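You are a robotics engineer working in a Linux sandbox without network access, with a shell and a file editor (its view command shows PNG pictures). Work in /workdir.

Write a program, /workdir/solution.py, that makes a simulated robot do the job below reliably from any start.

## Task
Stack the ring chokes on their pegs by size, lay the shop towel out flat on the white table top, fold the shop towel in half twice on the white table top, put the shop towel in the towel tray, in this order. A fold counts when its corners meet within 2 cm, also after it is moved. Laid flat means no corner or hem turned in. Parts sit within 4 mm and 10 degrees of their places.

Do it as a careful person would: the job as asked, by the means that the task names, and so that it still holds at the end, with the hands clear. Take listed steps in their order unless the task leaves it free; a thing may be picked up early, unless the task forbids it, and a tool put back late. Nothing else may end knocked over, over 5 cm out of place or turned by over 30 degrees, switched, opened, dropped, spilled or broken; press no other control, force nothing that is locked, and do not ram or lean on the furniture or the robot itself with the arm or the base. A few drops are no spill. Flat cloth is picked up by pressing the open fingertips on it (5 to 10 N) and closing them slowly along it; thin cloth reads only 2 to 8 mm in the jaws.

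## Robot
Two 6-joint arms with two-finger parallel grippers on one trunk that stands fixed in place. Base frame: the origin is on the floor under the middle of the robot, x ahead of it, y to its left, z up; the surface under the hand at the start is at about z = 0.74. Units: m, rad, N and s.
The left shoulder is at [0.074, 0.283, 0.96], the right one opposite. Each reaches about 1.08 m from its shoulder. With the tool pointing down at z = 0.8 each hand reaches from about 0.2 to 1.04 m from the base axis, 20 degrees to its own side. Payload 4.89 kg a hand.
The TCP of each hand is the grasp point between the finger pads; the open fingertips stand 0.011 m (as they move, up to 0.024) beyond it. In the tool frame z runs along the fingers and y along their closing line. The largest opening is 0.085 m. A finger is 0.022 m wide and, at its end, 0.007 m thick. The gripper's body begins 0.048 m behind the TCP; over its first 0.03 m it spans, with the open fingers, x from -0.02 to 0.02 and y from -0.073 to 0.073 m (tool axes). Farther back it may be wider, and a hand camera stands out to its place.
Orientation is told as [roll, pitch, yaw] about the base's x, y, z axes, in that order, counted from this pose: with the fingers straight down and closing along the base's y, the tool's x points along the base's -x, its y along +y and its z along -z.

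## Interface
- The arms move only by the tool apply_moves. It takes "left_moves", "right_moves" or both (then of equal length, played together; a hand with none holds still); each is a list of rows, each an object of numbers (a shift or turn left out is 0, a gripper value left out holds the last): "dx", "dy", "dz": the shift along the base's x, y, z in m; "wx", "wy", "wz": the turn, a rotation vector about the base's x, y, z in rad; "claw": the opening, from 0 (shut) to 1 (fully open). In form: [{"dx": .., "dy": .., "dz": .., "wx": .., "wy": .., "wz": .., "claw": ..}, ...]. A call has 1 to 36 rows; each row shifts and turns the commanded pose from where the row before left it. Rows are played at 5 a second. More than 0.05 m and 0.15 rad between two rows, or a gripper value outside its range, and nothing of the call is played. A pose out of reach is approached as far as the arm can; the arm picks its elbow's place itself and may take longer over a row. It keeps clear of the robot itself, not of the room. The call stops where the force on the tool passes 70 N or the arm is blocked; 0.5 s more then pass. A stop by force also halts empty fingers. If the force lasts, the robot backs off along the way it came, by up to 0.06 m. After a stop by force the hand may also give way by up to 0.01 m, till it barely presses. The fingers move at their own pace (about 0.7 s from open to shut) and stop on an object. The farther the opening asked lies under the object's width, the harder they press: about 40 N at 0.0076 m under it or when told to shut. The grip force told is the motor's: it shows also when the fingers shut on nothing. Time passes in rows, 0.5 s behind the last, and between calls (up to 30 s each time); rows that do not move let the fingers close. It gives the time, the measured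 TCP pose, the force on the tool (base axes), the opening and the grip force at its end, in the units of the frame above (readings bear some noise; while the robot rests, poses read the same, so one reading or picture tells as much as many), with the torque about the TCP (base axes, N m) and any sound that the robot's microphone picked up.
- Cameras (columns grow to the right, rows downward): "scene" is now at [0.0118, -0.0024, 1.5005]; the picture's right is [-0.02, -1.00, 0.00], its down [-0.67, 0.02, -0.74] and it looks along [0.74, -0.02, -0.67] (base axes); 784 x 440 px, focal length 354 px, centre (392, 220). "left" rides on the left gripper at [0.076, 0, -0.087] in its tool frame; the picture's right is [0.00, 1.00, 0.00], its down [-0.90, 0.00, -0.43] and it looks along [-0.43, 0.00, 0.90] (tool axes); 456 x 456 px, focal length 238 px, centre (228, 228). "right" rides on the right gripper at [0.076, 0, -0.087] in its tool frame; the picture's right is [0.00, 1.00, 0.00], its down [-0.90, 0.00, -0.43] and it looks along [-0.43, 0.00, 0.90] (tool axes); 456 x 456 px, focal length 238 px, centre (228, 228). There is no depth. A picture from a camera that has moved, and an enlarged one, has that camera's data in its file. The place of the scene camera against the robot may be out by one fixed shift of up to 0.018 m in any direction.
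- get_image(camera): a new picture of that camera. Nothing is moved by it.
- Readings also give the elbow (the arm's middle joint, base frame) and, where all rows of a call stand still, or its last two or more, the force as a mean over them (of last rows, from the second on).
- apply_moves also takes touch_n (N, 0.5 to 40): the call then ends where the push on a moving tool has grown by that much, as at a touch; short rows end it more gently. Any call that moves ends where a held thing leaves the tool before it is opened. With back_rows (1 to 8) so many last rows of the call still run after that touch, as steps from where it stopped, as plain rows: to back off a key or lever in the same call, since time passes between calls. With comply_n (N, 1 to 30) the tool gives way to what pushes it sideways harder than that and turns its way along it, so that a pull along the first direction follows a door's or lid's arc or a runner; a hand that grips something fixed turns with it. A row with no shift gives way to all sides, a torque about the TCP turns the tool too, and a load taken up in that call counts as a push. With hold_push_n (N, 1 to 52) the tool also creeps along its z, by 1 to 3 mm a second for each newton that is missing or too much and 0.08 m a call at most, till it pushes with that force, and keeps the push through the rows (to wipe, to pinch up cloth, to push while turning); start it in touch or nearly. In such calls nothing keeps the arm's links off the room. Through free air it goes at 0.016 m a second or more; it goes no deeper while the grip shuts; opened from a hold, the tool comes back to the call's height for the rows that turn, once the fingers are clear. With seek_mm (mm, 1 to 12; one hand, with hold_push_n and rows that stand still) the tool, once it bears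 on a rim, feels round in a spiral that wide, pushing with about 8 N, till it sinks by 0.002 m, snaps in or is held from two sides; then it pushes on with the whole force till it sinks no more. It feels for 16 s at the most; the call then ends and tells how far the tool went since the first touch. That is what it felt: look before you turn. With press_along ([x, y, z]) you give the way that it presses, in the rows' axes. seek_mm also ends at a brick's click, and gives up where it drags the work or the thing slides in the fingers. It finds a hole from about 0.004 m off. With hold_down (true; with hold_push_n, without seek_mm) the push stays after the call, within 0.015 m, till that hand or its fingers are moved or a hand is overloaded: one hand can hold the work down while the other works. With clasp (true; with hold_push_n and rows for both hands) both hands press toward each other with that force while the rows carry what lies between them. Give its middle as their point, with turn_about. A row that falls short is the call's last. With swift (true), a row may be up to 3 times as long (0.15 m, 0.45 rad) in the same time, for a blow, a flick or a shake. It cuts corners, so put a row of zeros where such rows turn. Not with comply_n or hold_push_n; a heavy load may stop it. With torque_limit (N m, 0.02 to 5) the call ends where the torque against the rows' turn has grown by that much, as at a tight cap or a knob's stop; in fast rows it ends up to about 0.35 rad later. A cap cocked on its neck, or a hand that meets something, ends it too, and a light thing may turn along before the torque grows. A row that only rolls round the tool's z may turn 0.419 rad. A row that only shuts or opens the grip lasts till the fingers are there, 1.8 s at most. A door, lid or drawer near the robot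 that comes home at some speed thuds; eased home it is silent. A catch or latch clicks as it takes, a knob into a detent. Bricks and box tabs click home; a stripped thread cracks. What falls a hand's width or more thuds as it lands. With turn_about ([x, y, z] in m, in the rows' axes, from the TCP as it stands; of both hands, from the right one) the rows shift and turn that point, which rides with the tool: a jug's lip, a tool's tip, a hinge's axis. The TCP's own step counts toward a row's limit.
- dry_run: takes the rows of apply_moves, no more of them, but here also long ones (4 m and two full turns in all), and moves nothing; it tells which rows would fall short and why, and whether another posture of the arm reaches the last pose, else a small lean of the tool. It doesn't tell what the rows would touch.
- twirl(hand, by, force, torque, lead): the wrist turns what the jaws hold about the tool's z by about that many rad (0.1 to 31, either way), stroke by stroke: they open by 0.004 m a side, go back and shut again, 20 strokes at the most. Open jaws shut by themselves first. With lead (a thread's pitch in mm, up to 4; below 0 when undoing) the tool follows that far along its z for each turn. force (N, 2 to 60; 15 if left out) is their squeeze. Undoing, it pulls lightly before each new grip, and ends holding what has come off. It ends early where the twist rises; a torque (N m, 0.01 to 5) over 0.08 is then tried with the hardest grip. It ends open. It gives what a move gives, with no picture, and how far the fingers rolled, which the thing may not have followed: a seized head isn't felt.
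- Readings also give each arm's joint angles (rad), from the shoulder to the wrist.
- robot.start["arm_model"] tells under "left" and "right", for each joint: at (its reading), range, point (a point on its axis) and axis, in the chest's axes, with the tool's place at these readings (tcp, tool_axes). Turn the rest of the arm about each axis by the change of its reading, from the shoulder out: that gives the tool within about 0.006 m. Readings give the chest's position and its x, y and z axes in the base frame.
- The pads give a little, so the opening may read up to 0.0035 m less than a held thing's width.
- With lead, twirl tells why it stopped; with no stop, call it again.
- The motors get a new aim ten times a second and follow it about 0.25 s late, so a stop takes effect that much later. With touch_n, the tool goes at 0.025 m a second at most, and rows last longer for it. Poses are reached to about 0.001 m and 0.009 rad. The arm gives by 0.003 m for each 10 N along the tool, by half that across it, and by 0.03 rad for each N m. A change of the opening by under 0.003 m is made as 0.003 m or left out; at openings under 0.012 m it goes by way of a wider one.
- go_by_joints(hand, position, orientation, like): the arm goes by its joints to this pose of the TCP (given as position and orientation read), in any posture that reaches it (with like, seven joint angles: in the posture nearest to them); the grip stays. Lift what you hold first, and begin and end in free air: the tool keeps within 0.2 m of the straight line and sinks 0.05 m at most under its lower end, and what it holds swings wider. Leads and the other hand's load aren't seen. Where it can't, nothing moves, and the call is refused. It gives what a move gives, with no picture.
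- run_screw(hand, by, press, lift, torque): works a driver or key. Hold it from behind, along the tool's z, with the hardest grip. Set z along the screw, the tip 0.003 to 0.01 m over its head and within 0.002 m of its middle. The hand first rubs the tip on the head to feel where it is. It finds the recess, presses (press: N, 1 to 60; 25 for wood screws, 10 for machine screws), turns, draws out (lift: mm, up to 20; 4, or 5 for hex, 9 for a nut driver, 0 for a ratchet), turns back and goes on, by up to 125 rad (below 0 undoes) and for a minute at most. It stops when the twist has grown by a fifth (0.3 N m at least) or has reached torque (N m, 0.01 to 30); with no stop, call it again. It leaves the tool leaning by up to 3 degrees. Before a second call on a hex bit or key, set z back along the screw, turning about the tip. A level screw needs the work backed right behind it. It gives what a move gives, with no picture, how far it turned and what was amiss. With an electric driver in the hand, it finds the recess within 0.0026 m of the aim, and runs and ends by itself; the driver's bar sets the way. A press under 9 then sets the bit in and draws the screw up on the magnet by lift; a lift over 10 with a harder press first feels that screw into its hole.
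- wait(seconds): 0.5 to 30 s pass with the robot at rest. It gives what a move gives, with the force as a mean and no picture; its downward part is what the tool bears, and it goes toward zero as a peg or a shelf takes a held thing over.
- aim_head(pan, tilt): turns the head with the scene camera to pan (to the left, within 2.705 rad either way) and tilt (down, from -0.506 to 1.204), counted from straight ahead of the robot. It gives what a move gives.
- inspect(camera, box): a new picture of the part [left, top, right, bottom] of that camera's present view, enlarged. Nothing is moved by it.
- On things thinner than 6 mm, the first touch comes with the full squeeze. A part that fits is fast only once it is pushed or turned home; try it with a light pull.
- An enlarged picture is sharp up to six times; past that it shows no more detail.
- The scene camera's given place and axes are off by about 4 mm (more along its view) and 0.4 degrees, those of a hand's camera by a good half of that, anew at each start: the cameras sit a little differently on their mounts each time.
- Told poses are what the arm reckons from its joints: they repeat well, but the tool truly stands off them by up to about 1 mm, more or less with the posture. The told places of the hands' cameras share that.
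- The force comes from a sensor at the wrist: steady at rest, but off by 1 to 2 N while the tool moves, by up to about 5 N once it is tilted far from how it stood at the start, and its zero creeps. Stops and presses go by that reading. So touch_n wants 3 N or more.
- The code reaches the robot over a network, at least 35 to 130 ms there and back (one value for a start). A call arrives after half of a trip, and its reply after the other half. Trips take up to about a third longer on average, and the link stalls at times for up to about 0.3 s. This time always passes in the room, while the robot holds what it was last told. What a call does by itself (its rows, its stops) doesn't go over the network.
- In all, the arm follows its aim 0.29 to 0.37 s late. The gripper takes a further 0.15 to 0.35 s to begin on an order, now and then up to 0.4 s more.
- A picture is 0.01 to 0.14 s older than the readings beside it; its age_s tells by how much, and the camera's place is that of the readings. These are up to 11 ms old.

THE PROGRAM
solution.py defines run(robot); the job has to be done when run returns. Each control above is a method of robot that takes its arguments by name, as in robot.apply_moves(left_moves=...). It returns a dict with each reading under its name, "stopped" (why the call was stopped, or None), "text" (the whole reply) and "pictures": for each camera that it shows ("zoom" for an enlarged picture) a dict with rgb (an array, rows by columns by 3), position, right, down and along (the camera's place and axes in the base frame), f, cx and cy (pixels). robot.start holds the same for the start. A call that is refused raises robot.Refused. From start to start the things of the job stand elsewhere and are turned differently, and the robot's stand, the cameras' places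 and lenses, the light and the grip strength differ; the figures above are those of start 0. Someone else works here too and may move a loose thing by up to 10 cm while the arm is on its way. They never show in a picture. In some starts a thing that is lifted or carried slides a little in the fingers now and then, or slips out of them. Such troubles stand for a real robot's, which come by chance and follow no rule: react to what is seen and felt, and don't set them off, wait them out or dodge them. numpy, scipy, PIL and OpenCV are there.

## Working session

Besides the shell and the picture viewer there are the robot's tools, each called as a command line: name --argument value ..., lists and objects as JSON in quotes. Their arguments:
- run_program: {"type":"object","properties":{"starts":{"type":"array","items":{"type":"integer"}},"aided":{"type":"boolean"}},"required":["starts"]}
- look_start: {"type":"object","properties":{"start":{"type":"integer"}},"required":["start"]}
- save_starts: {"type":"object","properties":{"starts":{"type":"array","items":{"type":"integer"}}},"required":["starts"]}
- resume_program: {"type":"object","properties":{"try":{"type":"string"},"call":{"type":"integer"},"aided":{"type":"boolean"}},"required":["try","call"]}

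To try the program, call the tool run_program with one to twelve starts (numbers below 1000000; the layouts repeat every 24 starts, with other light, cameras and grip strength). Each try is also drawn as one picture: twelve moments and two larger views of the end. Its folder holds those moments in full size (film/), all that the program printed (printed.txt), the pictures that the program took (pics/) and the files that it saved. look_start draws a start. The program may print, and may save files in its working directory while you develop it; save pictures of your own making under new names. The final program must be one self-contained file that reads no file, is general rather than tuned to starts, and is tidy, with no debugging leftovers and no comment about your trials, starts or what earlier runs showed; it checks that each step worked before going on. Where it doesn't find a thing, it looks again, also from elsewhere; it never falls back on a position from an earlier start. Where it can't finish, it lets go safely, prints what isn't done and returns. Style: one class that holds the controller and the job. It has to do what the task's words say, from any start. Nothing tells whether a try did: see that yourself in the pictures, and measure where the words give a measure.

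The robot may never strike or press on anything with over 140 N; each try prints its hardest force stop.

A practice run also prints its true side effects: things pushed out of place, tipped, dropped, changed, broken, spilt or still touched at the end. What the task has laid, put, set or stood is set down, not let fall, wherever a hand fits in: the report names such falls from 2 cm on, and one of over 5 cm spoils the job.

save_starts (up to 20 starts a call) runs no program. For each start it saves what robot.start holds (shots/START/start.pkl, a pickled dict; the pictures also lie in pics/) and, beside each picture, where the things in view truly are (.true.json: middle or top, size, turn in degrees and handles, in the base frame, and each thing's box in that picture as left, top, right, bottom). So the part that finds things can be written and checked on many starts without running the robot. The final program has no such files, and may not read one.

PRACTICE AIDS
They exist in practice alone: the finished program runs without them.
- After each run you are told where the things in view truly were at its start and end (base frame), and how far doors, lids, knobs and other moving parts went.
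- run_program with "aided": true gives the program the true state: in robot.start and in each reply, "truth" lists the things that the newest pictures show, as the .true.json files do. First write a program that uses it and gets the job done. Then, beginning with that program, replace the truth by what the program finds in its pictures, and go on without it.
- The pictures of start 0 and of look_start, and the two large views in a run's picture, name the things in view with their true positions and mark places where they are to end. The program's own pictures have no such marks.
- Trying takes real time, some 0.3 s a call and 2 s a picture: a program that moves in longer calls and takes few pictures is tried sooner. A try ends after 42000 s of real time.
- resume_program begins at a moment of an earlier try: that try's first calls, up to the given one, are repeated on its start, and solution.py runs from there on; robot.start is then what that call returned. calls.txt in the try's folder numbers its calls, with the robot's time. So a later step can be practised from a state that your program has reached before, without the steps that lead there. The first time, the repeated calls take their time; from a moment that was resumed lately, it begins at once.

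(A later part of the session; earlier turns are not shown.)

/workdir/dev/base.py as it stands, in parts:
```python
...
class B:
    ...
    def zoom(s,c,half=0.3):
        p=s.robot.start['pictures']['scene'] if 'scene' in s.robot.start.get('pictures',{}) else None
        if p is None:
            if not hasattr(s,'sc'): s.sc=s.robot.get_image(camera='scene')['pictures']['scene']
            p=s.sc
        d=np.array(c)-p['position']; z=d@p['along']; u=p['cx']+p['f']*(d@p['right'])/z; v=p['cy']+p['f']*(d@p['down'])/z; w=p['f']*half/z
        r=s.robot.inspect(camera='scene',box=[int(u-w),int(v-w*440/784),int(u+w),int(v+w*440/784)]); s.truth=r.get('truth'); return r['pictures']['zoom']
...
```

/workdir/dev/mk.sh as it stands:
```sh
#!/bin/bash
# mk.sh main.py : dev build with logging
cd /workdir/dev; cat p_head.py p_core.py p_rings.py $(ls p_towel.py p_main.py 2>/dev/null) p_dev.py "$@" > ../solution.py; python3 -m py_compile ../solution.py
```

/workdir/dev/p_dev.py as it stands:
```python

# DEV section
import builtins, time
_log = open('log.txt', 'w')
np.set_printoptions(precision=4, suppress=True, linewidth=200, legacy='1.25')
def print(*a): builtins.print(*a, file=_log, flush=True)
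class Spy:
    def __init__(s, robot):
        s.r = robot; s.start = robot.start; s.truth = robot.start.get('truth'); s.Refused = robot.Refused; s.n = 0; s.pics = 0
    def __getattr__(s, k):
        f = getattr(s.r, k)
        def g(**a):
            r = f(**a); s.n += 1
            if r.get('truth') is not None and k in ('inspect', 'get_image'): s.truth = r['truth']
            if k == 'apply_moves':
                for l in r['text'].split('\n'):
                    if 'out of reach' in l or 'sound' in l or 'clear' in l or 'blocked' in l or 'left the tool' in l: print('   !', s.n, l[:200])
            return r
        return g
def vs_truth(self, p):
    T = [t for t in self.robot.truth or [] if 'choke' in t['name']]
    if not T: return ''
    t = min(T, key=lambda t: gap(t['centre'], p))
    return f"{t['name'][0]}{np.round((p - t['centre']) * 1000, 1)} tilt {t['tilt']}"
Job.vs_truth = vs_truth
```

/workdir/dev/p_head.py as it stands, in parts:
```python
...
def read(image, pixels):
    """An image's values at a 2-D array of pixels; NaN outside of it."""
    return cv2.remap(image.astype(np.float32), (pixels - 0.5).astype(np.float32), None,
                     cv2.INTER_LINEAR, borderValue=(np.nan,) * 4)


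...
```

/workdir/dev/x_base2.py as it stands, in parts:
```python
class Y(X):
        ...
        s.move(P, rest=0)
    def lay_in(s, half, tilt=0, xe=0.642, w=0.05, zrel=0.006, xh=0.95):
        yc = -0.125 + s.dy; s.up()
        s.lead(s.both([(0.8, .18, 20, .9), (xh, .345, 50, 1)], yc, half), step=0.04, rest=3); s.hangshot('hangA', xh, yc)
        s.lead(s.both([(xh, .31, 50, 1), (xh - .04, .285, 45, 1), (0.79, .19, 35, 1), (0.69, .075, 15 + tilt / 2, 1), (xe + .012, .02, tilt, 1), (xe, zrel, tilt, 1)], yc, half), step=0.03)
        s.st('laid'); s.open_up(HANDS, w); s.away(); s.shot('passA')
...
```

```bash
cd /workdir && python3 - <<'E'
s=open('dev/x_base2.py').read()
s=s.replace("zrel=0.006, xh=0.95):","zrel=0.006, xh=1.01):").replace("[(xh, .31, 50, 1), (xh - .04, .285, 45, 1), (0.79, .19, 35, 1),","[(xh - .012, .305, 50, 1), (xh - .06, .28, 45, 1), (0.81, .19, 30, 1),").replace("[(0.8, .18, 20, .9), (xh, .345, 50, 1)]","[(0.83, .18, 25, .9), (xh - .015, .35, 50, 1), (xh, .34, 50, 1)]")
open('dev/x_base2.py','w').write(s)
E
dev/mk.sh x_base.py x_base2.py x2.py
```

```text
(no output)
```

run_program --starts '[3,6,8,10,12,16,15,17,0,2]' --aided true

```text
start 3: the program ran to its end; ended at 170 s after 73 calls; force stops 0; side effects: none; picture: runs/011_start3/film.png
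truly, at the start (base frame, m): large ring choke middle [0.65, 0.452, 0.749], turned 166.0 degrees; large ring choke middle [0.82, 0.327, 0.749], turned -83.0 degrees; large ring choke middle [0.739, 0.07, 0.749], turned -51.0 degrees; medium ring choke middle [0.647, 0.37, 0.748], turned -44.0 degrees; medium ring choke middle [0.746, 0.186, 0.748], turned -67.0 degrees; medium ring choke middle [0.829, 0.411, 0.748], turned 34.0 degrees; small ring choke middle [0.651, 0.132, 0.746], turned -77.0 degrees; small ring choke middle [0.737, 0.292, 0.746], turned -118.0 degrees; small ring choke middle [0.814, 0.231, 0.746], turned -66.0 degrees; shop towel middle [0.901, -0.111, 0.746], its own corners [[0.751, 0.03, 0.741], [0.721, -0.201, 0.741], [1.046, -0.26, 0.741], [1.077, -0.047, 0.741]], 45% lying open; white table top top [0.89, -0.13, 0.74], turned -90.0 degrees; towel tray top [0.795, -0.535, 0.744], turned -90.0 degrees
truly, at the end (base frame, m): large ring choke middle [0.65, 0.452, 0.749], turned 166.0 degrees; large ring choke middle [0.82, 0.327, 0.749], turned -83.0 degrees; large ring choke middle [0.751, 0.48, 0.749], turned -54.0 degrees; medium ring choke middle [0.647, 0.37, 0.748], turned -44.0 degrees; medium ring choke middle [0.746, 0.186, 0.748], turned -67.0 degrees; small ring choke middle [0.87, 0.481, 0.746], turned -79.0 degrees; small ring choke middle [0.737, 0.292, 0.746], turned -118.0 degrees; small ring choke middle [0.814, 0.231, 0.746], turned -66.0 degrees; shop towel middle [0.71, -0.099, 0.743], its own corners [[0.61, 0.126, 0.741], [0.634, -0.324, 0.751], [0.655, -0.322, 0.75], [0.675, 0.113, 0.756]], 49% lying open; white table top top [0.89, -0.13, 0.74], turned -90.0 degrees; towel tray top [0.795, -0.535, 0.744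], turned -90.0 degrees; towel tray middle [0.795, -0.535, 0.757], turned -90.0 degrees

start 6: the program ran to its end; ended at 188 s after 78 calls; force stops 0; side effects: none; picture: runs/011_start6/film.png
truly, at the start (base frame, m): large ring choke middle [0.653, 0.364, 0.749], turned 96.0 degrees; large ring choke middle [0.754, 0.308, 0.749], turned 64.0 degrees; large ring choke middle [0.9, 0.084, 0.749], turned -156.0 degrees; medium ring choke middle [0.655, 0.26, 0.748], turned -96.0 degrees; medium ring choke middle [0.749, 0.108, 0.748], turned -80.0 degrees; medium ring choke middle [0.883, 0.42, 0.748], turned 32.0 degrees; small ring choke middle [0.685, 0.093, 0.746], turned -154.0 degrees; small ring choke middle [0.724, 0.41, 0.746], turned 85.0 degrees; small ring choke middle [0.803, 0.183, 0.746], turned -65.0 degrees; shop towel middle [0.85, -0.111, 0.746], its own corners [[0.681, 0.006, 0.741], [0.689, -0.232, 0.741], [1.016, -0.24, 0.741], [1.014, -0.023, 0.741]], 45% lying open; white table top top [0.89, -0.13, 0.74], turned -90.0 degrees; towel tray top [0.795, -0.535, 0.744], turned -90.0 degrees
truly, at the end (base frame, m): large ring choke middle [0.653, 0.364, 0.749], turned 96.0 degrees; large ring choke middle [0.754, 0.308, 0.749], turned 64.0 degrees; large ring choke middle [0.629, 0.48, 0.749], turned -158.0 degrees; medium ring choke middle [0.655, 0.26, 0.748], turned -96.0 degrees; medium ring choke middle [0.75, 0.48, 0.748], turned -82.0 degrees; medium ring choke middle [0.883, 0.42, 0.748], turned 32.0 degrees; small ring choke middle [0.93, 0.479, 0.746], turned -158.0 degrees; small ring choke middle [0.724, 0.41, 0.746], turned 85.0 degrees; small ring choke middle [0.803, 0.183, 0.746], turned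 -65.0 degrees; shop towel middle [0.713, -0.117, 0.743], its own corners [[0.62, 0.102, 0.744], [0.634, -0.345, 0.741], [0.653, -0.343, 0.755], [0.648, 0.094, 0.765]], 49% lying open; white table top top [0.89, -0.13, 0.74], turned -90.0 degrees; towel tray top [0.795, -0.535, 0.744], turned -90.0 degrees; towel tray middle [0.795, -0.535, 0.757], turned -90.0 degrees

start 8: the program ran to its end; ended at 119 s after 53 calls; force stops 0; side effects: none; picture: runs/011_start8/film.png
truly, at the start (base frame, m): large ring choke middle [0.728, 0.455, 0.749], turned 13.0 degrees; large ring choke middle [0.705, 0.231, 0.749], turned -48.0 degrees; large ring choke middle [0.743, 0.03, 0.749], turned -52.0 degrees; medium ring choke middle [0.622, 0.201, 0.748], turned 9.0 degrees; medium ring choke middle [0.825, 0.13, 0.748], turned -72.0 degrees; medium ring choke middle [0.832, 0.31, 0.748], turned -9.0 degrees; small ring choke middle [0.711, 0.111, 0.746], turned 103.0 degrees; small ring choke middle [0.681, 0.367, 0.746], turned -5.0 degrees; small ring choke middle [0.828, 0.239, 0.746], turned 20.0 degrees; shop towel middle [0.877, -0.164, 0.746], its own corners [[0.681, -0.103, 0.741], [0.758, -0.327, 0.741], [1.074, -0.239, 0.742], [1.007, -0.031, 0.741]], 45% lying open; white table top top [0.89, -0.13, 0.74], turned -90.0 degrees; towel tray top [0.795, -0.535, 0.744], turned -90.0 degrees
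truly, at the end (base frame, m): large ring choke middle [0.728, 0.455, 0.749], turned 13.0 degrees; large ring choke middle [0.705, 0.231, 0.749], turned -48.0 degrees; large ring choke middle [0.63, 0.479, 0.749], turned -55.0 degrees; medium ring choke middle [0.622, 0.201, 0.748], turned 9.0 degrees; medium ring choke middle [0.809, 0.48, 0.748], turned -66.0 degrees; medium ring choke middle [0.832, 0.31, 0.748], turned -9.0 degrees; small ring choke middle [0.931, 0.479, 0.746], turned 102.0 degrees; small ring choke middle [0.681, 0.367, 0.746], turned -5.0 degrees; small ring choke middle [0.828, 0.239, 0.746], turned 20.0 degrees; shop towel middle [0.697, -0.106, 0.742], its own corners [[0.605, 0.123, 0.741], [0.628, -0.334, 0.741], [0.611, -0.328, 0.751], [0.613, 0.122, 0.747]], 52% lying open; white table top top [0.89, -0.13, 0.74], turned -90.0 degrees; towel tray top [0.795, -0.535, 0.744], turned -90.0 degrees; towel tray middle [0.795, -0.535, 0.757], turned -90.0 degrees

start 10: the program ran to its end; ended at 114 s after 49 calls; force stops 0; side effects: none; picture: runs/011_start10/film.png
truly, at the start (base frame, m): large ring choke middle [0.66, 0.399, 0.749], turned -126.0 degrees; large ring choke middle [0.749, 0.258, 0.749], turned -91.0 degrees; large ring choke middle [0.738, 0.074, 0.749], turned 100.0 degrees; medium ring choke middle [0.764, 0.344, 0.748], turned -13.0 degrees; medium ring choke middle [0.779, 0.183, 0.748], turned -97.0 degrees; medium ring choke middle [0.845, 0.331, 0.748], turned 155.0 degrees; small ring choke middle [0.632, 0.116, 0.746], turned -96.0 degrees; small ring choke middle [0.772, 0.425, 0.746], turned 54.0 degrees; small ring choke middle [0.704, 0.184, 0.746], turned -69.0 degrees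; shop towel middle [0.874, -0.149, 0.746], its own corners [[0.696, -0.048, 0.741], [0.717, -0.272, 0.741], [1.051, -0.263, 0.741], [1.031, -0.048, 0.741]], 45% lying open; white table top top [0.89, -0.13, 0.74], turned -90.0 degrees; towel tray top [0.795, -0.535, 0.744], turned -90.0 degrees; towel tray middle [0.795, -0.535, 0.757], turned -90.0 degrees
truly, at the end (base frame, m): large ring choke middle [0.66, 0.399, 0.749], turned -126.0 degrees; large ring choke middle [0.749, 0.258, 0.749], turned -91.0 degrees; large ring choke middle [0.631, 0.48, 0.749], turned 99.0 degrees; medium ring choke middle [0.764, 0.344, 0.748], turned -13.0 degrees; medium ring choke middle [0.779, 0.183, 0.748], turned -97.0 degrees; medium ring choke middle [0.845, 0.331, 0.748], turned 155.0 degrees; small ring choke middle [0.811, 0.481, 0.746], turned -92.0 degrees; small ring choke middle [0.772, 0.425, 0.746], turned 54.0 degrees; small ring choke middle [0.704, 0.184, 0.746], turned -69.0 degrees; shop towel middle [0.732, -0.158, 0.746], its own corners [[0.62, 0.102, 0.741], [0.613, -0.353, 0.745], [0.638, -0.359, 0.754], [0.934, -0.037, 0.757]], 65% lying open; white table top top [0.89, -0.13, 0.74], turned -90.0 degrees; towel tray top [0.795, -0.535, 0.744], turned -90.0 degrees; towel tray middle [0.795, -0.535, 0.757], turned -90.0 degrees

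start 12: the program ran to its end; ended at 110 s after 48 calls; force stops 0; side effects: none; picture: runs/011_start12/film.png
truly, at the start (base frame, m): large ring choke middle [0.652, 0.371, 0.749], turned -78.0 degrees; large ring choke middle [0.735, 0.246, 0.749], turned -69.0 degrees; large ring choke middle [0.784, 0.124, 0.749], turned 151.0 degrees; medium ring choke middle [0.642, 0.234, 0.748], turned -81.0 degrees; medium ring choke middle [0.753, 0.04, 0.748], turned -172.0 degrees; medium ring choke middle [0.816, 0.343, 0.748], turned -74.0 degrees; small ring choke middle [0.653, 0.167, 0.746], turned 36.0 degrees; small ring choke middle [0.737, 0.381, 0.746], turned -95.0 degrees; small ring choke middle [0.82, 0.229, 0.746], turned -113.0 degrees; shop towel middle [0.825, -0.192, 0.746], its own corners [[0.622, -0.159, 0.741], [0.731, -0.37, 0.741], [1.031, -0.237, 0.741], [0.935, -0.04, 0.741]], 46% lying open; white table top top [0.89, -0.13, 0.74], turned -90.0 degrees; towel tray top [0.795, -0.535, 0.744], turned -90.0 degrees
truly, at the end (base frame, m): large ring choke middle [0.652, 0.371, 0.749], turned -78.0 degrees; large ring choke middle [0.735, 0.246, 0.749], turned -69.0 degrees; large ring choke middle [0.631, 0.48, 0.749], turned 152.0 degrees; medium ring choke middle [0.642, 0.234, 0.748], turned -81.0 degrees; medium ring choke middle [0.75, 0.48, 0.748], turned -171.0 degrees; medium ring choke middle [0.816, 0.343, 0.748], turned -74.0 degrees; small ring choke middle [0.653, 0.167, 0.746], turned 36.0 degrees; small ring choke middle [0.737, 0.381, 0.746], turned -95.0 degrees; small ring choke middle [0.82, 0.229, 0.746], turned -113.0 degrees; shop towel middle [0.696, -0.1, 0.742], its own corners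 [[0.626, 0.134, 0.746], [0.633, -0.322, 0.741], [0.61, -0.331, 0.752], [0.605, 0.118, 0.741]], 54% lying open; white table top top [0.89, -0.13, 0.74], turned -90.0 degrees; towel tray top [0.795, -0.535, 0.744], turned -90.0 degrees; towel tray middle [0.795, -0.535, 0.757], turned -90.0 degrees

start 16: the program ran to its end; ended at 189 s after 79 calls; force stops 0; side effects: none; picture: runs/011_start16/film.png
truly, at the start (base frame, m): large ring choke middle [0.657, 0.394, 0.749], turned -148.0 degrees; large ring choke middle [0.743, 0.261, 0.749], turned 16.0 degrees; large ring choke middle [0.814, 0.03, 0.749], turned -120.0 degrees; medium ring choke middle [0.642, 0.278, 0.748], turned -96.0 degrees; medium ring choke middle [0.729, 0.13, 0.748], turned -109.0 degrees; medium ring choke middle [0.832, 0.35, 0.748], turned -53.0 degrees; small ring choke middle [0.692, 0.041, 0.746], turned 82.0 degrees; small ring choke middle [0.738, 0.367, 0.746], turned 13.0 degrees; small ring choke middle [0.806, 0.173, 0.746], turned -33.0 degrees; shop towel middle [0.844, -0.107, 0.746], its own corners [[0.65, -0.038, 0.741], [0.718, -0.265, 0.741], [1.038, -0.185, 0.741], [0.98, 0.021, 0.741]], 45% lying open; white table top top [0.89, -0.13, 0.74], turned -90.0 degrees; towel tray top [0.795, -0.535, 0.744], turned -90.0 degrees
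truly, at the end (base frame, m): large ring choke middle [0.657, 0.394, 0.749], turned -148.0 degrees; large ring choke middle [0.743, 0.261, 0.749], turned 16.0 degrees; large ring choke middle [0.63, 0.478, 0.749], turned -122.0 degrees; medium ring choke middle [0.642, 0.278, 0.748], turned -96.0 degrees; medium ring choke middle [0.75, 0.48, 0.748], turned -109.0 degrees; medium ring choke middle [0.832, 0.35, 0.748], turned -53.0 degrees; small ring choke middle [0.87, 0.481, 0.746], turned 85.0 degrees; small ring choke middle [0.738, 0.367, 0.746], turned 13.0 degrees; small ring choke middle [0.806, 0.173, 0.746], turned -33.0 degrees; shop towel middle [0.711, -0.107, 0.746], its own corners [[0.685, 0.116, 0.741], [0.622, -0.309, 0.741], [0.65, -0.301, 0.771], [0.734, 0.094, 0.751]], 43% lying open; white table top top [0.89, -0.13, 0.74], turned -90.0 degrees; towel tray top [0.795, -0.535, 0.744], turned -90.0 degrees; towel tray middle [0.795, -0.535, 0.757], turned -90.0 degrees

start 15: the program ran to its end; ended at 179 s after 79 calls; force stops 0; side effects: none; picture: runs/011_start15/film.png
truly, at the start (base frame, m): large ring choke middle [0.63, 0.386, 0.749], turned 142.0 degrees; large ring choke middle [0.733, 0.307, 0.749], turned -81.0 degrees; large ring choke middle [0.849, 0.12, 0.749], turned 40.0 degrees; medium ring choke middle [0.659, 0.205, 0.748], turned -84.0 degrees; medium ring choke middle [0.739, 0.163, 0.748], turned -3.0 degrees; medium ring choke middle [0.821, 0.431, 0.748], turned 166.0 degrees; small ring choke middle [0.752, 0.222, 0.746], turned -163.0 degrees; small ring choke middle [0.812, 0.333, 0.746], turned 66.0 degrees; small ring choke middle [0.83, 0.228, 0.746], turned -131.0 degrees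; shop towel middle [0.82, -0.121, 0.746], its own corners [[0.638, -0.027, 0.741], [0.675, -0.26, 0.741], [1.002, -0.222, 0.741], [0.972, -0.012, 0.741]], 45% lying open; white table top top [0.89, -0.08, 0.74], turned -90.0 degrees; towel tray top [0.795, -0.485, 0.744], turned -90.0 degrees
truly, at the end (base frame, m): large ring choke middle [0.63, 0.386, 0.749], turned 142.0 degrees; large ring choke middle [0.733, 0.307, 0.749], turned -81.0 degrees; large ring choke middle [0.63, 0.53, 0.749], turned 40.0 degrees; medium ring choke middle [0.75, 0.53, 0.748], turned -87.0 degrees; medium ring choke middle [0.87, 0.529, 0.748], turned -9.0 degrees; medium ring choke middle [0.821, 0.431, 0.748], turned 166.0 degrees; small ring choke middle [0.752, 0.222, 0.746], turned -163.0 degrees; small ring choke middle [0.812, 0.333, 0.746], turned 66.0 degrees; small ring choke middle [0.83, 0.228, 0.746], turned -131.0 degrees; shop towel middle [0.741, 0.074, 0.748], its own corners [[0.697, 0.17, 0.741], [0.686, -0.091, 0.742], [0.854, 0.17, 0.741], [0.962, 0.12, 0.748]], 45% lying open; white table top top [0.89, -0.08, 0.74], turned -90.0 degrees; towel tray top [0.795, -0.485, 0.744], turned -90.0 degrees; towel tray middle [0.795, -0.485, 0.757], turned -90.0 degrees

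start 17: the program ran to its end; ended at 189 s after 81 calls; force stops 0; side effects: none; picture: runs/011_start17/film.png
truly, at the start (base frame, m): large ring choke middle [0.667, 0.414, 0.749], turned -118.0 degrees; large ring choke middle [0.743, 0.325, 0.749], turned 116.0 degrees; large ring choke middle [0.918, 0.111, 0.749], turned 22.0 degrees; medium ring choke middle [0.641, 0.277, 0.748], turned -89.0 degrees; medium ring choke middle [0.79, 0.149, 0.748], turned -34.0 degrees; medium ring choke middle [0.822, 0.387, 0.748], turned 89.0 degrees; small ring choke middle [0.681, 0.114, 0.746], turned 159.0 degrees; small ring choke middle [0.822, 0.468, 0.746], turned -58.0 degrees; small ring choke middle [0.747, 0.233, 0.746], turned -76.0 degrees; shop towel middle [0.841, -0.034, 0.746], its own corners [[0.659, 0.06, 0.741], [0.696, -0.173, 0.741], [1.022, -0.143, 0.741], [0.993, 0.075, 0.741]], 46% lying open; white table top top [0.89, -0.08, 0.74], turned -90.0 degrees; towel tray top [0.795, -0.485, 0.744], turned -90.0 degrees; towel tray middle [0.795, -0.485, 0.757], turned -90.0 degrees
truly, at the end (base frame, m): large ring choke middle [0.667, 0.414, 0.749], turned -118.0 degrees; large ring choke middle [0.743, 0.325, 0.749], turned 116.0 degrees; large ring choke middle [0.63, 0.53, 0.749], turned 20.0 degrees; medium ring choke middle [0.641, 0.277, 0.748], turned -89.0 degrees; medium ring choke middle [0.749, 0.529, 0.748], turned -34.0 degrees; medium ring choke middle [0.822, 0.387, 0.748], turned 89.0 degrees; small ring choke middle [0.87, 0.53, 0.746], turned 163.0 degrees; small ring choke middle [0.822, 0.468, 0.746], turned -58.0 degrees; small ring choke middle [0.747, 0.233, 0.746], turned -76.0 degrees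; shop towel middle [0.737, 0.117, 0.753], its own corners [[0.642, 0.127, 0.765], [0.752, 0.14, 0.753], [0.673, -0.007, 0.741], [0.924, 0.152, 0.753]], 25% lying open; white table top top [0.89, -0.08, 0.74], turned -90.0 degrees; towel tray top [0.795, -0.485, 0.744], turned -90.0 degrees; towel tray middle [0.795, -0.485, 0.757], turned -90.0 degrees

start 0: the program ran to its end; ended at 144 s after 60 calls; force stops 0; side effects: none; picture: runs/011_start0/film.png
truly, at the start (base frame, m): large ring choke middle [0.66, 0.425, 0.749], turned 59.0 degrees; large ring choke middle [0.755, 0.327, 0.749], turned -101.0 degrees; large ring choke middle [0.776, 0.099, 0.749], turned -94.0 degrees; medium ring choke middle [0.668, 0.302, 0.748], turned -71.0 degrees; medium ring choke middle [0.684, 0.082, 0.748], turned -166.0 degrees; medium ring choke middle [0.979, 0.407, 0.748], turned 124.0 degrees; small ring choke middle [0.643, 0.179, 0.746], turned -84.0 degrees; small ring choke middle [0.78, 0.436, 0.746], turned -174.0 degrees; small ring choke middle [0.809, 0.217, 0.746], turned -11.0 degrees; shop towel middle [0.862, -0.163, 0.746], its own corners [[0.658, -0.142, 0.741], [0.777, -0.345, 0.741], [1.069, -0.196, 0.741], [0.963, -0.005, 0.741]], 46% lying open; white table top top [0.89, -0.13, 0.74], turned -90.0 degrees; towel tray top [0.795, -0.535, 0.744], turned -90.0 degrees
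truly, at the end (base frame, m): large ring choke middle [0.66, 0.425, 0.749], turned 59.0 degrees; large ring choke middle [0.755, 0.327, 0.749], turned -101.0 degrees; large ring choke middle [0.629, 0.479, 0.749], turned -91.0 degrees; medium ring choke middle [0.668, 0.302, 0.748], turned -71.0 degrees; medium ring choke middle [0.869, 0.48, 0.748], turned -162.0 degrees; medium ring choke middle [0.979, 0.407, 0.748], turned 124.0 degrees; small ring choke middle [0.643, 0.179, 0.746], turned -84.0 degrees; small ring choke middle [0.78, 0.436, 0.746], turned -174.0 degrees; small ring choke middle [0.809, 0.217, 0.746], turned -11.0 degrees; shop towel middle [0.694, -0.139, 0.744], its own corners [[0.616, 0.091, 0.749], [0.618, -0.355, 0.743], [0.652, -0.353, 0.746], [0.662, 0.078, 0.754]], 43% lying open; white table top top [0.89, -0.13, 0.74], turned -90.0 degrees; towel tray top [0.795, -0.535, 0.744], turned -90.0 degrees; towel tray middle [0.795, -0.535, 0.757], turned -90.0 degrees

start 2: the program ran to its end; ended at 183 s after 79 calls; force stops 0; side effects: none; picture: runs/011_start2/film.png
truly, at the start (base frame, m): large ring choke middle [0.67, 0.418, 0.749], turned -149.0 degrees; large ring choke middle [0.725, 0.254, 0.749], turned -30.0 degrees; large ring choke middle [0.836, 0.14, 0.749], turned -113.0 degrees; medium ring choke middle [0.663, 0.341, 0.748], turned 97.0 degrees; medium ring choke middle [0.78, 0.046, 0.748], turned -114.0 degrees; medium ring choke middle [0.827, 0.349, 0.748], turned 35.0 degrees; small ring choke middle [0.633, 0.065, 0.746], turned -54.0 degrees; small ring choke middle [0.818, 0.426, 0.746], turned 112.0 degrees; small ring choke middle [0.76, 0.177, 0.746], turned -42.0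 degrees; shop towel middle [0.798, -0.127, 0.746], its own corners [[0.622, -0.022, 0.741], [0.644, -0.256, 0.741], [0.972, -0.247, 0.742], [0.957, -0.028, 0.741]], 45% lying open; white table top top [0.89, -0.13, 0.74], turned -90.0 degrees; towel tray top [0.795, -0.535, 0.744], turned -90.0 degrees; towel tray middle [0.795, -0.535, 0.757], turned -90.0 degrees
truly, at the end (base frame, m): large ring choke middle [0.67, 0.418, 0.749], turned -149.0 degrees; large ring choke middle [0.725, 0.254, 0.749], turned -30.0 degrees; large ring choke middle [0.629, 0.481, 0.749], turned -110.0 degrees; medium ring choke middle [0.663, 0.341, 0.748], turned 97.0 degrees; medium ring choke middle [0.75, 0.48, 0.748], turned -115.0 degrees; medium ring choke middle [0.827, 0.349, 0.748], turned 35.0 degrees; small ring choke middle [0.87, 0.479, 0.746], turned -54.0 degrees; small ring choke middle [0.818, 0.426, 0.746], turned 112.0 degrees; small ring choke middle [0.76, 0.177, 0.746], turned -42.0 degrees; shop towel middle [0.759, 0.038, 0.751], its own corners [[0.687, 0.126, 0.746], [0.707, -0.123, 0.746], [0.805, 0.11, 0.741], [0.975, 0.074, 0.743]], 34% lying open; white table top top [0.89, -0.13, 0.74], turned -90.0 degrees; towel tray top [0.795, -0.535, 0.744], turned -90.0 degrees; towel tray middle [0.795, -0.535, 0.757], turned -90.0 degrees
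```

```bash
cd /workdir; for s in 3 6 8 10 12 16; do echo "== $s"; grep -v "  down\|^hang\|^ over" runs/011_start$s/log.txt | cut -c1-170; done
```

```text
== 3
(0, 'hem', 0.215, 0.615, 0, 'hem', 45, 0.03, 0.017)
  shut lean[0.0, 0.0] l: w2.5 g35 F6.7 tip[782, 36, 742] r: w3.2 g35 F6.9 tip[737, -191, 742]
  hangA l: w2.1 g34 F0.1 tip[1010, 72, 1080] r: w2.9 g34 F-1.8 tip[1010, -322, 1080]
  laid l: w2.1 g35 F-0.2 tip[643, 72, 746] r: w2.9 g34 F-0.2 tip[643, -322, 746]
passA t 52.4 open 0.94 top 0.762 [[623, 61, 741], [620, -333, 750], [948, -358, 741], [959, 100, 747]]
  shut lean[0.33, 0.0] l: w0.0 g24 F6.7 tip[947, 89, 744] r: w2.5 g34 F8.3 tip[937, -345, 742]
  hangB l: w0.0 g24 F-0.5 tip[614, 90, 1075] r: w2.5 g34 F-0.5 tip[614, -339, 1076]
  laid l: w0.0 g24 F-0.3 tip[935, 90, 746] r: w2.5 g34 F0.1 tip[935, -340, 746]
passB t 83.1 open 0.42 top 0.778 [[738, -43, 746], [629, -382, 747], [947, -347, 741], [793, -389, 747]]
  shut lean[0.0, 0.0] l: w1.1 g35 F6.4 tip[746, -58, 742] r: w2.5 g34 F6.4 tip[645, -374, 742]
  hangA l: w1.1 g35 F-0.4 tip[1009, 91, 1080] r: w2.5 g35 F-1.6 tip[1010, -340, 1080]
  laid l: w1.1 g35 F0.3 tip[642, 90, 746] r: w2.5 g35 F0.2 tip[642, -340, 746]
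passA t 112.3 open 0.89 top 0.766 [[665, 99, 741], [618, -334, 741], [950, -384, 741], [965, 71, 753]]
  shut lean[0.57, 0.0] l: w2.1 g32 F6.8 tip[953, 60, 746] r: w2.5 g35 F6.5 tip[939, -371, 742]
  hangB l: w2.1 g33 F-0.2 tip[615, 90, 1075] r: w2.5 g35 F-0.3 tip[615, -340, 1076]
  laid l: w2.5 g33 F2.4 tip[935, 90, 747] r: w2.5 g34 F0.1 tip[935, -340, 746]
passB t 143.7 open 0.91 top 0.763 [[643, 118, 741], [618, -325, 751], [943, -351, 741], [948, 89, 755]]
  shut lean[0.24, 0.0] l: w2.9 g34 F6.8 tip[936, 77, 744] r: w8.4 g7 F7.1 tip[932, -339, 742]
  over l: w2.9 g34 F0.1 tip[673, 104, 756] r: w2.1 g31 F-0.8 tip[648, -315, 756]
fold1 t 170.0 open 0.49 top 0.76 [[610, 126, 741], [634, -324, 751], [655, -322, 750], [675, 113, 756]]
  fold1 gaps [ 65. -13.  15.] [21.  2. -1.]
real 1537.195968389511
== 6
(15, 'hem', 0.219, 0.615, 0, 'hem', 60, 0.03, 0.017)
  shut lean[0.0, 0.0] l: w2.3 g25 F5.4 tip[710, 16, 741] r: w2.7 g4 F6.2 tip[702, -220, 742]
  hangA l: w2.3 g25 F-2.0 tip[1010, 73, 1080] r: w2.7 g5 F1.4 tip[1009, -322, 1080]
  laid l: w2.3 g25 F-0.6 tip[643, 72, 753] r: w2.7 g4 F1.0 tip[642, -322, 753]
passA t 66.4 open 0.89 top 0.763 [[622, 72, 741], [623, -332, 742], [967, -345, 741], [917, 85, 745]]
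  shut lean[0.0, 0.0] l: w2.0 g25 F8.2 tip[907, 71, 741] r: w2.3 g25 F6.6 tip[953, -334, 742]
  hangB l: w1.6 g25 F-0.3 tip[615, 94, 1076] r: w2.3 g25 F0.3 tip[615, -343, 1076]
  laid l: w1.6 g25 F-0.3 tip[936, 94, 747] r: w2.3 g25 F0.5 tip[936, -344, 747]
passB t 96.6 open 0.88 top 0.772 [[733, 99, 741], [623, -295, 741], [959, -351, 741], [984, 86, 743]]
  shut lean[0.0, 0.0] l: w2.0 g25 F6.4 tip[742, 84, 743] r: w6.2 g3 F8.7 tip[639, -287, 742]
  hangA l: w2.0 g25 F-2.5 tip[1010, 90, 1082] r: w2.0 g25 F1.3 tip[1011, -339, 1082]
  laid l: w2.0 g25 F0.9 tip[644, 92, 746] r: w2.0 g25 F0.9 tip[643, -344, 745]
passA t 132.1 open 0.86 top 0.766 [[598, 29, 741], [631, -335, 744], [927, -301, 741], [880, 141, 750]]
  shut lean[0.0, 0.0] l: w2.3 g25 F6.6 tip[870, 127, 741] r: w2.3 g25 F7.1 tip[913, -290, 741]
  hangB l: w2.3 g25 F-0.1 tip[615, 94, 1075] r: w2.3 g25 F0.2 tip[615, -344, 1076]
  laid l: w2.3 g25 F-0.2 tip[936, 94, 745] r: w2.3 g24 F0.3 tip[935, -344, 746]
passB t 161.2 open 0.97 top 0.756 [[615, 102, 743], [620, -346, 743], [955, -350, 741], [954, 97, 756]]
  shut lean[0.27, 0.0] l: w7.0 g6 F8.4 tip[943, 85, 744] r: w6.2 g4 F6.5 tip[943, -338, 742]
  over l: w2.3 g25 F-2.9 tip[645, 90, 756] r: w2.0 g25 F2.6 tip[650, -334, 756]
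fold1 t 187.8 open 0.49 top 0.765 [[620, 102, 744], [634, -345, 741], [653, -343, 755], [648, 94, 765]]
  fold1 gaps [28. -8. 21.] [19.  2. 14.]
real 1713.0456111431122
== 8
(0, 'hem', 0.211, 0.615, 0, 'hem', 30, 0.03, 0.03)
  shut lean[0.0, 0.0] l: w8.8 g22 F7.1 tip[707, -86, 742] r: w8.8 g25 F6.8 tip[768, -312, 742]
  hangA l: w3.1 g9 F0.5 tip[1009, 72, 1080] r: w2.3 g9 F-1.4 tip[1009, -322, 1080]
  laid l: w2.9 g8 F5.7 tip[644, 72, 748] r: w2.3 g9 F0.8 tip[642, -322, 746]
passA t 62.3 open 0.94 top 0.771 [[624, 62, 741], [627, -331, 741], [968, -338, 741], [949, 120, 746]]
  shut lean[0.12, 0.0] l: w2.3 g25 F6.9 tip[938, 107, 742] r: w2.3 g25 F6.5 tip[955, -327, 742]
  hangB l: w2.3 g24 F0.4 tip[615, 86, 1075] r: w2.3 g24 F-0.2 tip[615, -335, 1075]
  laid l: w2.3 g24 F0.4 tip[935, 86, 746] r: w2.3 g25 F0.5 tip[935, -336, 746]
passB t 93.6 open 0.99 top 0.756 [[612, 119, 741], [612, -341, 741], [950, -349, 741], [953, 88, 756]]
  shut lean[0.3, 0.0] l: w8.1 g5 F8.0 tip[941, 76, 744] r: w7.3 g3 F5.7 tip[938, -337, 742]
  over l: w2.3 g21 F0.2 tip[641, 106, 756] r: w2.3 g25 F-0.7 tip[640, -327, 755]
fold1 t 119.1 open 0.52 top 0.756 [[605, 123, 741], [628, -334, 741], [611, -328, 751], [613, 122, 747]]
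  fold1 gaps [ 8. -1.  6.] [-17.   6.  10.]
real 1057.588740825653
== 10
(15, 'hem', 0.215, 0.58, 0.04, 'hem', 0, 0.03, 0.06)
  shut lean[0.0, 0.0] l: w2.9 g27 F6.3 tip[723, -36, 742] r: w6.8 g5 F7.8 tip[730, -259, 742]
  hangA l: w2.9 g27 F-2.0 tip[1010, 73, 1080] r: w2.3 g33 F0.3 tip[1010, -323, 1080]
  laid l: w2.9 g26 F0.0 tip[642, 72, 753] r: w2.3 g33 F-0.3 tip[642, -322, 753]
passA t 57.4 open 0.95 top 0.762 [[624, 56, 741], [626, -328, 741], [963, -351, 741], [959, 107, 747]]
  shut lean[0.3, 0.0] l: w0.8 g29 F6.3 tip[947, 95, 743] r: w2.3 g34 F6.9 tip[951, -339, 741]
  hangB l: w0.8 g29 F0.3 tip[579, 90, 1035] r: w2.3 g34 F0.1 tip[580, -340, 1036]
  laid l: w0.8 g29 F1.9 tip[935, 90, 746] r: w2.3 g34 F0.2 tip[935, -339, 746]
passB t 88.6 open 0.99 top 0.755 [[586, 98, 744], [613, -358, 747], [941, -348, 741], [937, 100, 747]]
  shut lean[0.06, 0.0] l: w6.5 g3 F8.1 tip[926, 88, 742] r: w6.0 g4 F6.5 tip[930, -336, 741]
   ! 42 stopped in row 2 (left hand): the held thing left the tool; the commanded pose is now the measured one
  over l: w0.0 g23 F0.1 tip[617, 87, 757] r: w2.3 g35 F0.0 tip[643, -345, 757]
fold1 t 114.1 open 0.65 top 0.778 [[620, 102, 741], [613, -353, 745], [638, -359, 754], [934, -37, 757]]
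  fold1 gaps [ 314. -139.   16.] [25. -6.  9.]
real 1102.2914817333221
== 12
(0, 'hem', 0.219, 0.58, 0.04, 'hem', 45, 0.03, 0.03)
  shut lean[0.0, 0.0] l: w2.4 g44 F5.8 tip[644, -138, 742] r: w2.4 g11 F6.3 tip[738, -353, 742]
  hangA l: w2.4 g44 F0.1 tip[1010, 72, 1080] r: w2.4 g12 F-1.0 tip[1010, -323, 1081]
  laid l: w2.4 g44 F2.1 tip[643, 72, 747] r: w2.4 g12 F0.5 tip[642, -322, 746]
passA t 55.0 open 0.94 top 0.762 [[633, 94, 741], [630, -329, 741], [966, -340, 741], [948, 119, 746]]
  shut lean[0.12, 0.0] l: w1.6 g44 F6.1 tip[937, 106, 742] r: w2.0 g44 F7.0 tip[954, -328, 742]
  hangB l: w1.6 g44 F0.0 tip[580, 94, 1036] r: w2.0 g44 F0.9 tip[579, -344, 1036]
  laid l: w1.6 g43 F0.1 tip[935, 95, 746] r: w2.0 g44 F1.6 tip[935, -344, 745]
passB t 84.4 open 1.0 top 0.751 [[617, 115, 749], [612, -343, 741], [956, -350, 741], [940, 100, 742]]
  shut lean[0.09, 0.0] l: w5.6 g4 F7.0 tip[929, 87, 742] r: w2.4 g44 F6.7 tip[944, -338, 742]
  over l: w2.4 g44 F0.2 tip[646, 103, 757] r: w2.4 g44 F0.0 tip[641, -331, 757]
fold1 t 110.3 open 0.54 top 0.756 [[626, 134, 746], [633, -322, 741], [610, -331, 752], [605, 118, 741]]
  fold1 gaps [-21. -16.  -5.] [-23.  -9.  11.]
real 1193.7677323818207
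== 16
(30, 'hem', 0.215, 0.58, 0.04, 'side', 45, 0.015, 0.04)
  shut lean[0.0, 0.0] l: w2.5 g35 F5.9 tip[676, -21, 742] r: w2.9 g41 F6.3 tip[728, -250, 741]
  hangA l: w2.5 g36 F-0.4 tip[1010, 72, 1079] r: w1.5 g41 F-2.7 tip[1010, -322, 1080]
  laid l: w2.5 g35 F0.1 tip[642, 72, 759] r: w1.5 g41 F-2.4 tip[642, -322, 758]
passA t 66.7 open 0.9 top 0.771 [[621, 81, 741], [631, -336, 748], [982, -325, 741], [903, 104, 744]]
  shut lean[0.0, 0.0] l: w0.8 g41 F6.5 tip[894, 90, 742] r: w2.1 g41 F6.1 tip[968, -315, 741]
  hangB l: w0.8 g41 F0.4 tip[581, 89, 1035] r: w2.1 g41 F0.5 tip[580, -340, 1036]
  laid l: w0.8 g41 F0.8 tip[934, 91, 746] r: w2.1 g41 F0.5 tip[935, -340, 746]
passB t 97.8 open 0.89 top 0.768 [[696, 111, 741], [615, -297, 741], [961, -344, 741], [916, 71, 742]]
  shut lean[0.0, 0.0] l: w2.1 g41 F7.1 tip[706, 97, 743] r: w7.2 g4 F6.6 tip[630, -288, 742]
   ! 47 stopped in row 2 (right hand): the held thing left the tool; the commanded pose is now the measured one
  hangA l: w2.1 g41 F-0.3 tip[1010, 90, 1080] r: w0.0 g16 F-2.3 tip[1010, -341, 1081]
  laid l: w2.1 g41 F1.1 tip[642, 90, 747] r: w0.0 g16 F0.2 tip[643, -340, 745]
passA t 134.1 open 0.38 top 0.776 [[602, 136, 752], [866, 130, 750], [885, -147, 741], [924, 139, 741]]
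  shut lean[0.0, 0.0] l: w2.5 g40 F6.5 tip[911, 128, 742] r: w2.1 g41 F6.2 tip[876, -133, 742]
  hangB l: w2.5 g41 F0.5 tip[580, 90, 1035] r: w1.5 g41 F0.0 tip[580, -339, 1035]
  laid l: w2.5 g41 F0.9 tip[935, 91, 746] r: w2.1 g41 F0.5 tip[935, -340, 746]
passB t 166.4 open 0.87 top 0.758 [[698, 113, 741], [621, -319, 741], [949, -352, 745], [946, 102, 741]]
  shut lean[0.06, 0.0] l: w2.5 g41 F5.4 tip[934, 86, 743] r: w2.1 g42 F6.6 tip[938, -337, 742]
  over l: w2.1 g41 F1.5 tip[708, 82, 757] r: w1.5 g41 F-1.1 tip[642, -293, 757]
fold1 t 189.1 open 0.43 top 0.778 [[685, 116, 741], [622, -309, 741], [650, -301, 771], [734, 94, 751]]
  fold1 gaps [ 49. -22.  10.] [28.  8. 30.]
real 1704.234475851059
```

```bash
cd /workdir && for s in 15 17 0 2; do echo "== $s"; grep -v "  down\|^hang\|^ over\|laid" runs/011_start$s/log.txt | cut -c1-140; done
cat > dev/tv.py <<'E'
# tv.py out run starts idxs : montage of zoom pictures
import sys,glob,cv2,numpy as np
out,run=sys.argv[1:3]; S=sys.argv[3].split(','); I=[int(i) for i in sys.argv[4].split(',')]; H=int(sys.argv[5]) if len(sys.argv)>5 else 260
rows=[]
for s in S:
    F=sorted(glob.glob(f'runs/{run}_start{s}/pics/*zoom.png')); r=[]
    for i in I:
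        W=int(H*1.45)
        if -len(F)<=i<len(F):
            im=cv2.imread(F[i]); h,w=im.shape[:2]
            if w>h*1.45: c=int((w-h*1.45)/2); im=im[:,c:w-c]
            k=H/h; im=cv2.resize(im,(min(W,int(im.shape[1]*k)),H),interpolation=cv2.INTER_AREA); im=np.clip(im*1.25,0,255).astype(np.uint8)
            im=np.pad(im,((0,0),(0,W-im.shape[1]),(0,0)))
            cv2.putText(im,f'{s}:{i} {F[i][-12:-9]}',(4,16),0,.5,(0,255,255),1)
        else: im=np.zeros((H,W,3),np.uint8)
        r.append(im)
    rows.append(np.hstack(r))
cv2.imwrite(out,np.vstack(rows))
E
python3 dev/tv.py dev/v.png 011 8,10,12,6,16 0,1,2,3 290
```

```text
== 15
(0, 'side', 0.195, 0.615, 0, 'side', 60, 0.015, 0.05)
  shut lean[0.0, 0.0] l: w2.4 g31 F6.6 tip[666, -13, 742] r: w8.4 g4 F5.5 tip[687, -247, 741]
  hangA l: w1.9 g31 F0.7 tip[1010, 122, 1081] r: w2.9 g23 F-0.6 tip[1009, -272, 1080]
passA t 71.8 open 0.93 top 0.761 [[654, 153, 756], [618, -273, 741], [949, -310, 741], [958, 146, 749]]
  shut lean[0.06, 0.0] l: w0.0 g24 F6.6 tip[946, 133, 742] r: w2.4 g28 F6.6 tip[938, -295, 741]
   ! 34 stopped in row 2 (left hand): the held thing left the tool; the commanded pose is now the measured one
  hangB l: w0.0 g24 F0.8 tip[615, 120, 1075] r: w2.4 g28 F-0.5 tip[615, -270, 1075]
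passB t 100.6 open 0.45 top 0.775 [[687, 35, 748], [662, -305, 741], [961, -272, 741], [800, -298, 741]]
  shut lean[0.0, 0.0] l: w1.6 g22 F7.6 tip[699, 21, 742] r: w2.4 g25 F6.2 tip[675, -294, 743]
  hangA l: w1.6 g21 F0.2 tip[1009, 120, 1080] r: w1.9 g24 F-0.5 tip[1010, -270, 1079]
passA t 126.5 open 0.95 top 0.761 [[592, 119, 757], [607, -280, 741], [899, -317, 741], [935, 90, 747]]
  shut lean[0.03, 0.0] l: w2.9 g30 F6.5 tip[923, 78, 742] r: w0.0 g16 F7.1 tip[888, -305, 741]
  hangB l: w2.9 g30 F0.5 tip[615, 120, 1076] r: w0.0 g16 F0.0 tip[615, -270, 1076]
passB t 159.6 open 0.45 top 0.776 [[697, 170, 741], [686, -91, 742], [854, 170, 741], [962, 120, 748]]
  lean outward
   ! 69 left hand out of reach, approached as far as the arm can: row 18 (row 18: the arm would meet the other arm; short by 0.006 m and 0.0
   ! 70 left hand out of reach, approached as far as the arm can: row 2 (row 2: the arm would meet the other arm; short by 0.004 m and 0.0 r
  shut lean[0.09, 0.39] l: w0.0 g26 F0.4 tip[951, 140, 765] r: w0.0 g26 F0.2 tip[870, 177, 767]
   ! 74 left hand out of reach, approached as far as the arm can: row 1 (row 1: the arm would meet the other arm; short by 0.004 m and 0.052
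   ! 74 right hand out of reach, approached as far as the arm can: row 1 (row 1: the arm would meet the other arm; short by 0.006 m and 0.10
  over l: w0.0 g26 F-0.6 tip[951, 141, 791] r: w0.0 g26 F-0.8 tip[869, 177, 791]
fold1 t 179.2 open 0.45 top 0.776 [[697, 170, 741], [686, -91, 742], [854, 170, 741], [962, 120, 748]]
  fold1 gaps [265. -50.   7.] [168. 261.  -1.]
real 1628.2849435806274
== 17
(15, 'side', 0.199, 0.615, 0, 'side', 45, 0.015, 0.02)
  shut lean[0.0, 0.0] l: w2.8 g22 F7.9 tip[686, 74, 744] r: w2.8 g22 F7.4 tip[708, -160, 741]
  hangA l: w2.8 g22 F-0.7 tip[1010, 123, 1079] r: w2.8 g22 F-0.9 tip[1010, -273, 1080]
passA t 65.4 open 0.89 top 0.762 [[621, 121, 741], [624, -272, 760], [950, -233, 741], [950, 158, 748]]
  shut lean[0.0, 0.0] l: w6.7 g4 F7.8 tip[939, 145, 743] r: w0.0 g11 F8.2 tip[939, -221, 742]
   ! 34 stopped in row 2 (left hand): the held thing left the tool; the commanded pose is now the measured one
  hangB l: w0.0 g17 F-0.5 tip[615, 124, 1075] r: w0.0 g12 F0.4 tip[615, -274, 1075]
passB t 99.7 open 0.9 top 0.76 [[620, 120, 741], [627, -272, 760], [954, -222, 741], [947, 162, 756]]
   ! 47 stopped in row 4 (right hand): the held thing left the tool; the commanded pose is now the measured one
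  shut lean[0.0, 0.0] l: w2.5 g22 F6.4 tip[634, 104, 744] r: w8.7 g13 F7.6 tip[640, -257, 742]
   ! 49 stopped in row 2 (right hand): the held thing left the tool; the commanded pose is now the measured one
  hangA l: w2.5 g22 F-1.0 tip[1010, 124, 1080] r: w0.0 g17 F-0.7 tip[1009, -275, 1080]
passA t 129.1 open 0.37 top 0.777 [[630, 123, 741], [962, 163, 769], [928, -79, 741], [926, 137, 777]]
  shut lean[0.0, 0.03] l: w10.4 g20 F7.3 tip[915, 125, 747] r: w0.0 g13 F6.7 tip[916, -67, 741]
  hangB l: w4.8 g22 F-1.3 tip[615, 125, 1075] r: w0.0 g13 F0.1 tip[616, -274, 1075]
passB t 160.2 open 0.24 top 0.789 [[666, 139, 757], [769, 149, 754], [660, 25, 741], [957, 133, 756]]
  shut lean[0.03, 0.0] l: w6.7 g5 F7.2 tip[940, 139, 744] r: w2.0 g22 F6.2 tip[670, 41, 743]
   ! 76 left hand out of reach, approached as far as the arm can: row 17 (row 17: the arm would meet the other arm; short by 0.016 m and 0.0
  over l: w3.1 g22 F-1.8 tip[811, 150, 870] r: w2.0 g22 F1.2 tip[708, 113, 871]
fold1 t 188.5 open 0.25 top 0.788 [[642, 127, 765], [752, 140, 753], [673, -7, 741], [924, 152, 753]]
  fold1 gaps [282.  25. -12.] [ -79. -147.  -12.]
real 1763.8069972991943
== 0
(30, 'side', 0.195, 0.58, 0.04, 'side', 20, 0.015, 0.05)
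  shut lean[0.0, 0.0] l: w2.4 g40 F7.5 tip[679, -120, 742] r: w2.9 g35 F5.8 tip[783, -328, 741]
  hangA l: w1.9 g40 F-2.0 tip[1010, 72, 1080] r: w2.9 g35 F0.6 tip[1010, -322, 1080]
passA t 51.9 open 0.89 top 0.773 [[649, 108, 744], [611, -332, 755], [946, -306, 741], [926, 89, 743]]
  shut lean[0.0, 0.0] l: w1.6 g36 F7.0 tip[915, 75, 743] r: w7.2 g5 F6.7 tip[934, -292, 743]
  hangB l: w1.6 g36 F0.1 tip[579, 67, 1035] r: w2.4 g37 F0.0 tip[580, -317, 1035]
   ! 34 left hand out of reach, approached as far as the arm can: row 1 (row 1: the arm is stretched; short by 0.0 m and 0.052 rad)
   ! 34 right hand out of reach, approached as far as the arm can: row 1 (row 1: the arm can't take that pose from this posture; short by 0.
passB t 87.5 open 0.95 top 0.764 [[631, 92, 750], [619, -364, 749], [948, -296, 741], [967, 62, 757]]
  shut lean[0.0, 0.0] l: w6.4 g4 F7.9 tip[643, 79, 742] r: w6.7 g6 F6.6 tip[632, -352, 741]
  hangA l: w1.6 g38 F-2.5 tip[1010, 71, 1079] r: w1.6 g40 F0.9 tip[1010, -322, 1080]
passA t 117.5 open 0.99 top 0.763 [[621, 90, 751], [623, -343, 763], [962, -373, 741], [963, 80, 755]]
  shut lean[0.15, 0.0] l: w1.6 g40 F6.7 tip[952, 65, 743] r: w6.4 g5 F6.6 tip[950, -358, 741]
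  over l: w1.6 g40 F-0.8 tip[637, 61, 756] r: w2.4 g40 F0.5 tip[637, -313, 756]
fold1 t 144.0 open 0.43 top 0.761 [[616, 91, 749], [618, -355, 743], [652, -353, 746], [662, 78, 754]]
  fold1 gaps [ 46. -13.   5.] [34.  2.  3.]
real 1444.3836841583252
== 2
(0, 'side', 0.199, 0.58, 0.04, 'hem', 60, 0.03, 0.03)
  shut lean[0.0, 0.0] l: w7.6 g4 F7.8 tip[650, -10, 742] r: w5.6 g3 F6.2 tip[657, -243, 742]
  hangA l: w2.4 g22 F0.5 tip[1009, 73, 1080] r: w3.2 g22 F1.1 tip[1009, -322, 1081]
passA t 71.8 open 0.88 top 0.759 [[629, 73, 741], [633, -328, 759], [952, -288, 741], [951, 106, 746]]
  shut lean[0.09, 0.0] l: w2.4 g22 F6.9 tip[940, 93, 742] r: w0.0 g14 F7.4 tip[941, -277, 742]
  hangB l: w2.4 g22 F0.3 tip[580, 74, 1036] r: w0.0 g14 F0.0 tip[580, -324, 1035]
passB t 101.2 open 0.48 top 0.776 [[621, 139, 741], [612, -179, 753], [800, 81, 741], [935, 77, 743]]
  shut lean[0.0, 0.0] l: w0.0 g12 F6.7 tip[633, 127, 742] r: w4.8 g4 F6.8 tip[626, -166, 742]
  hangA l: w0.0 g12 F0.6 tip[1010, 74, 1080] r: w2.0 g22 F0.7 tip[1010, -324, 1080]
passA t 132.8 open 0.36 top 0.782 [[724, -373, 747], [644, -325, 762], [923, -215, 760], [922, -114, 742]]
  shut lean[0.48, 0.0] l: w2.0 g21 F7.5 tip[910, -128, 745] r: w0.0 g12 F6.6 tip[910, -201, 741]
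  hangB l: w2.0 g21 F0.1 tip[580, 74, 1035] r: w0.0 g12 F0.0 tip[580, -323, 1036]
passB t 161.4 open 0.33 top 0.792 [[692, 115, 744], [708, -123, 745], [805, 110, 741], [973, 73, 743]]
   ! 68 left hand out of reach, approached as far as the arm can: row 15 (row 15: the arm would meet the other arm; short by 0.008 m and 0.0
   ! 68 right hand out of reach, approached as far as the arm can: row 15 (row 15: the arm would meet the other arm; short by 0.019 m and 0.
   ! 69 stopped in row 2 (left hand): the arm was blocked (arm near the other arm); the commanded pose is now the measured one
  shut lean[0.18, 0.06] l: w0.0 g18 F0.4 tip[935, 106, 781] r: w0.0 g18 F0.9 tip[802, 57, 781]
   ! 73 left hand out of reach, approached as far as the arm can: row 1 (row 1: the arm would meet the other arm; short by 0.004 m and 0.052
   ! 73 right hand out of reach, approached as far as the arm can: row 1 (row 1: the arm would meet the other arm; short by 0.005 m and 0.05
   ! 73 stopped in row 1 (left hand): the arm was blocked (arm near the other arm); the commanded pose is now the measured one
  over l: w0.0 g18 F0.6 tip[723, 105, 756] r: w0.0 g18 F9.6 tip[737, -108, 759]
fold1 t 183.3 open 0.34 top 0.787 [[687, 126, 746], [707, -123, 746], [805, 110, 741], [975, 74, 743]]
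  fold1 gaps [288. -52.  -3.] [ 98. 233.  -5.]
real 1568.311158657074
```

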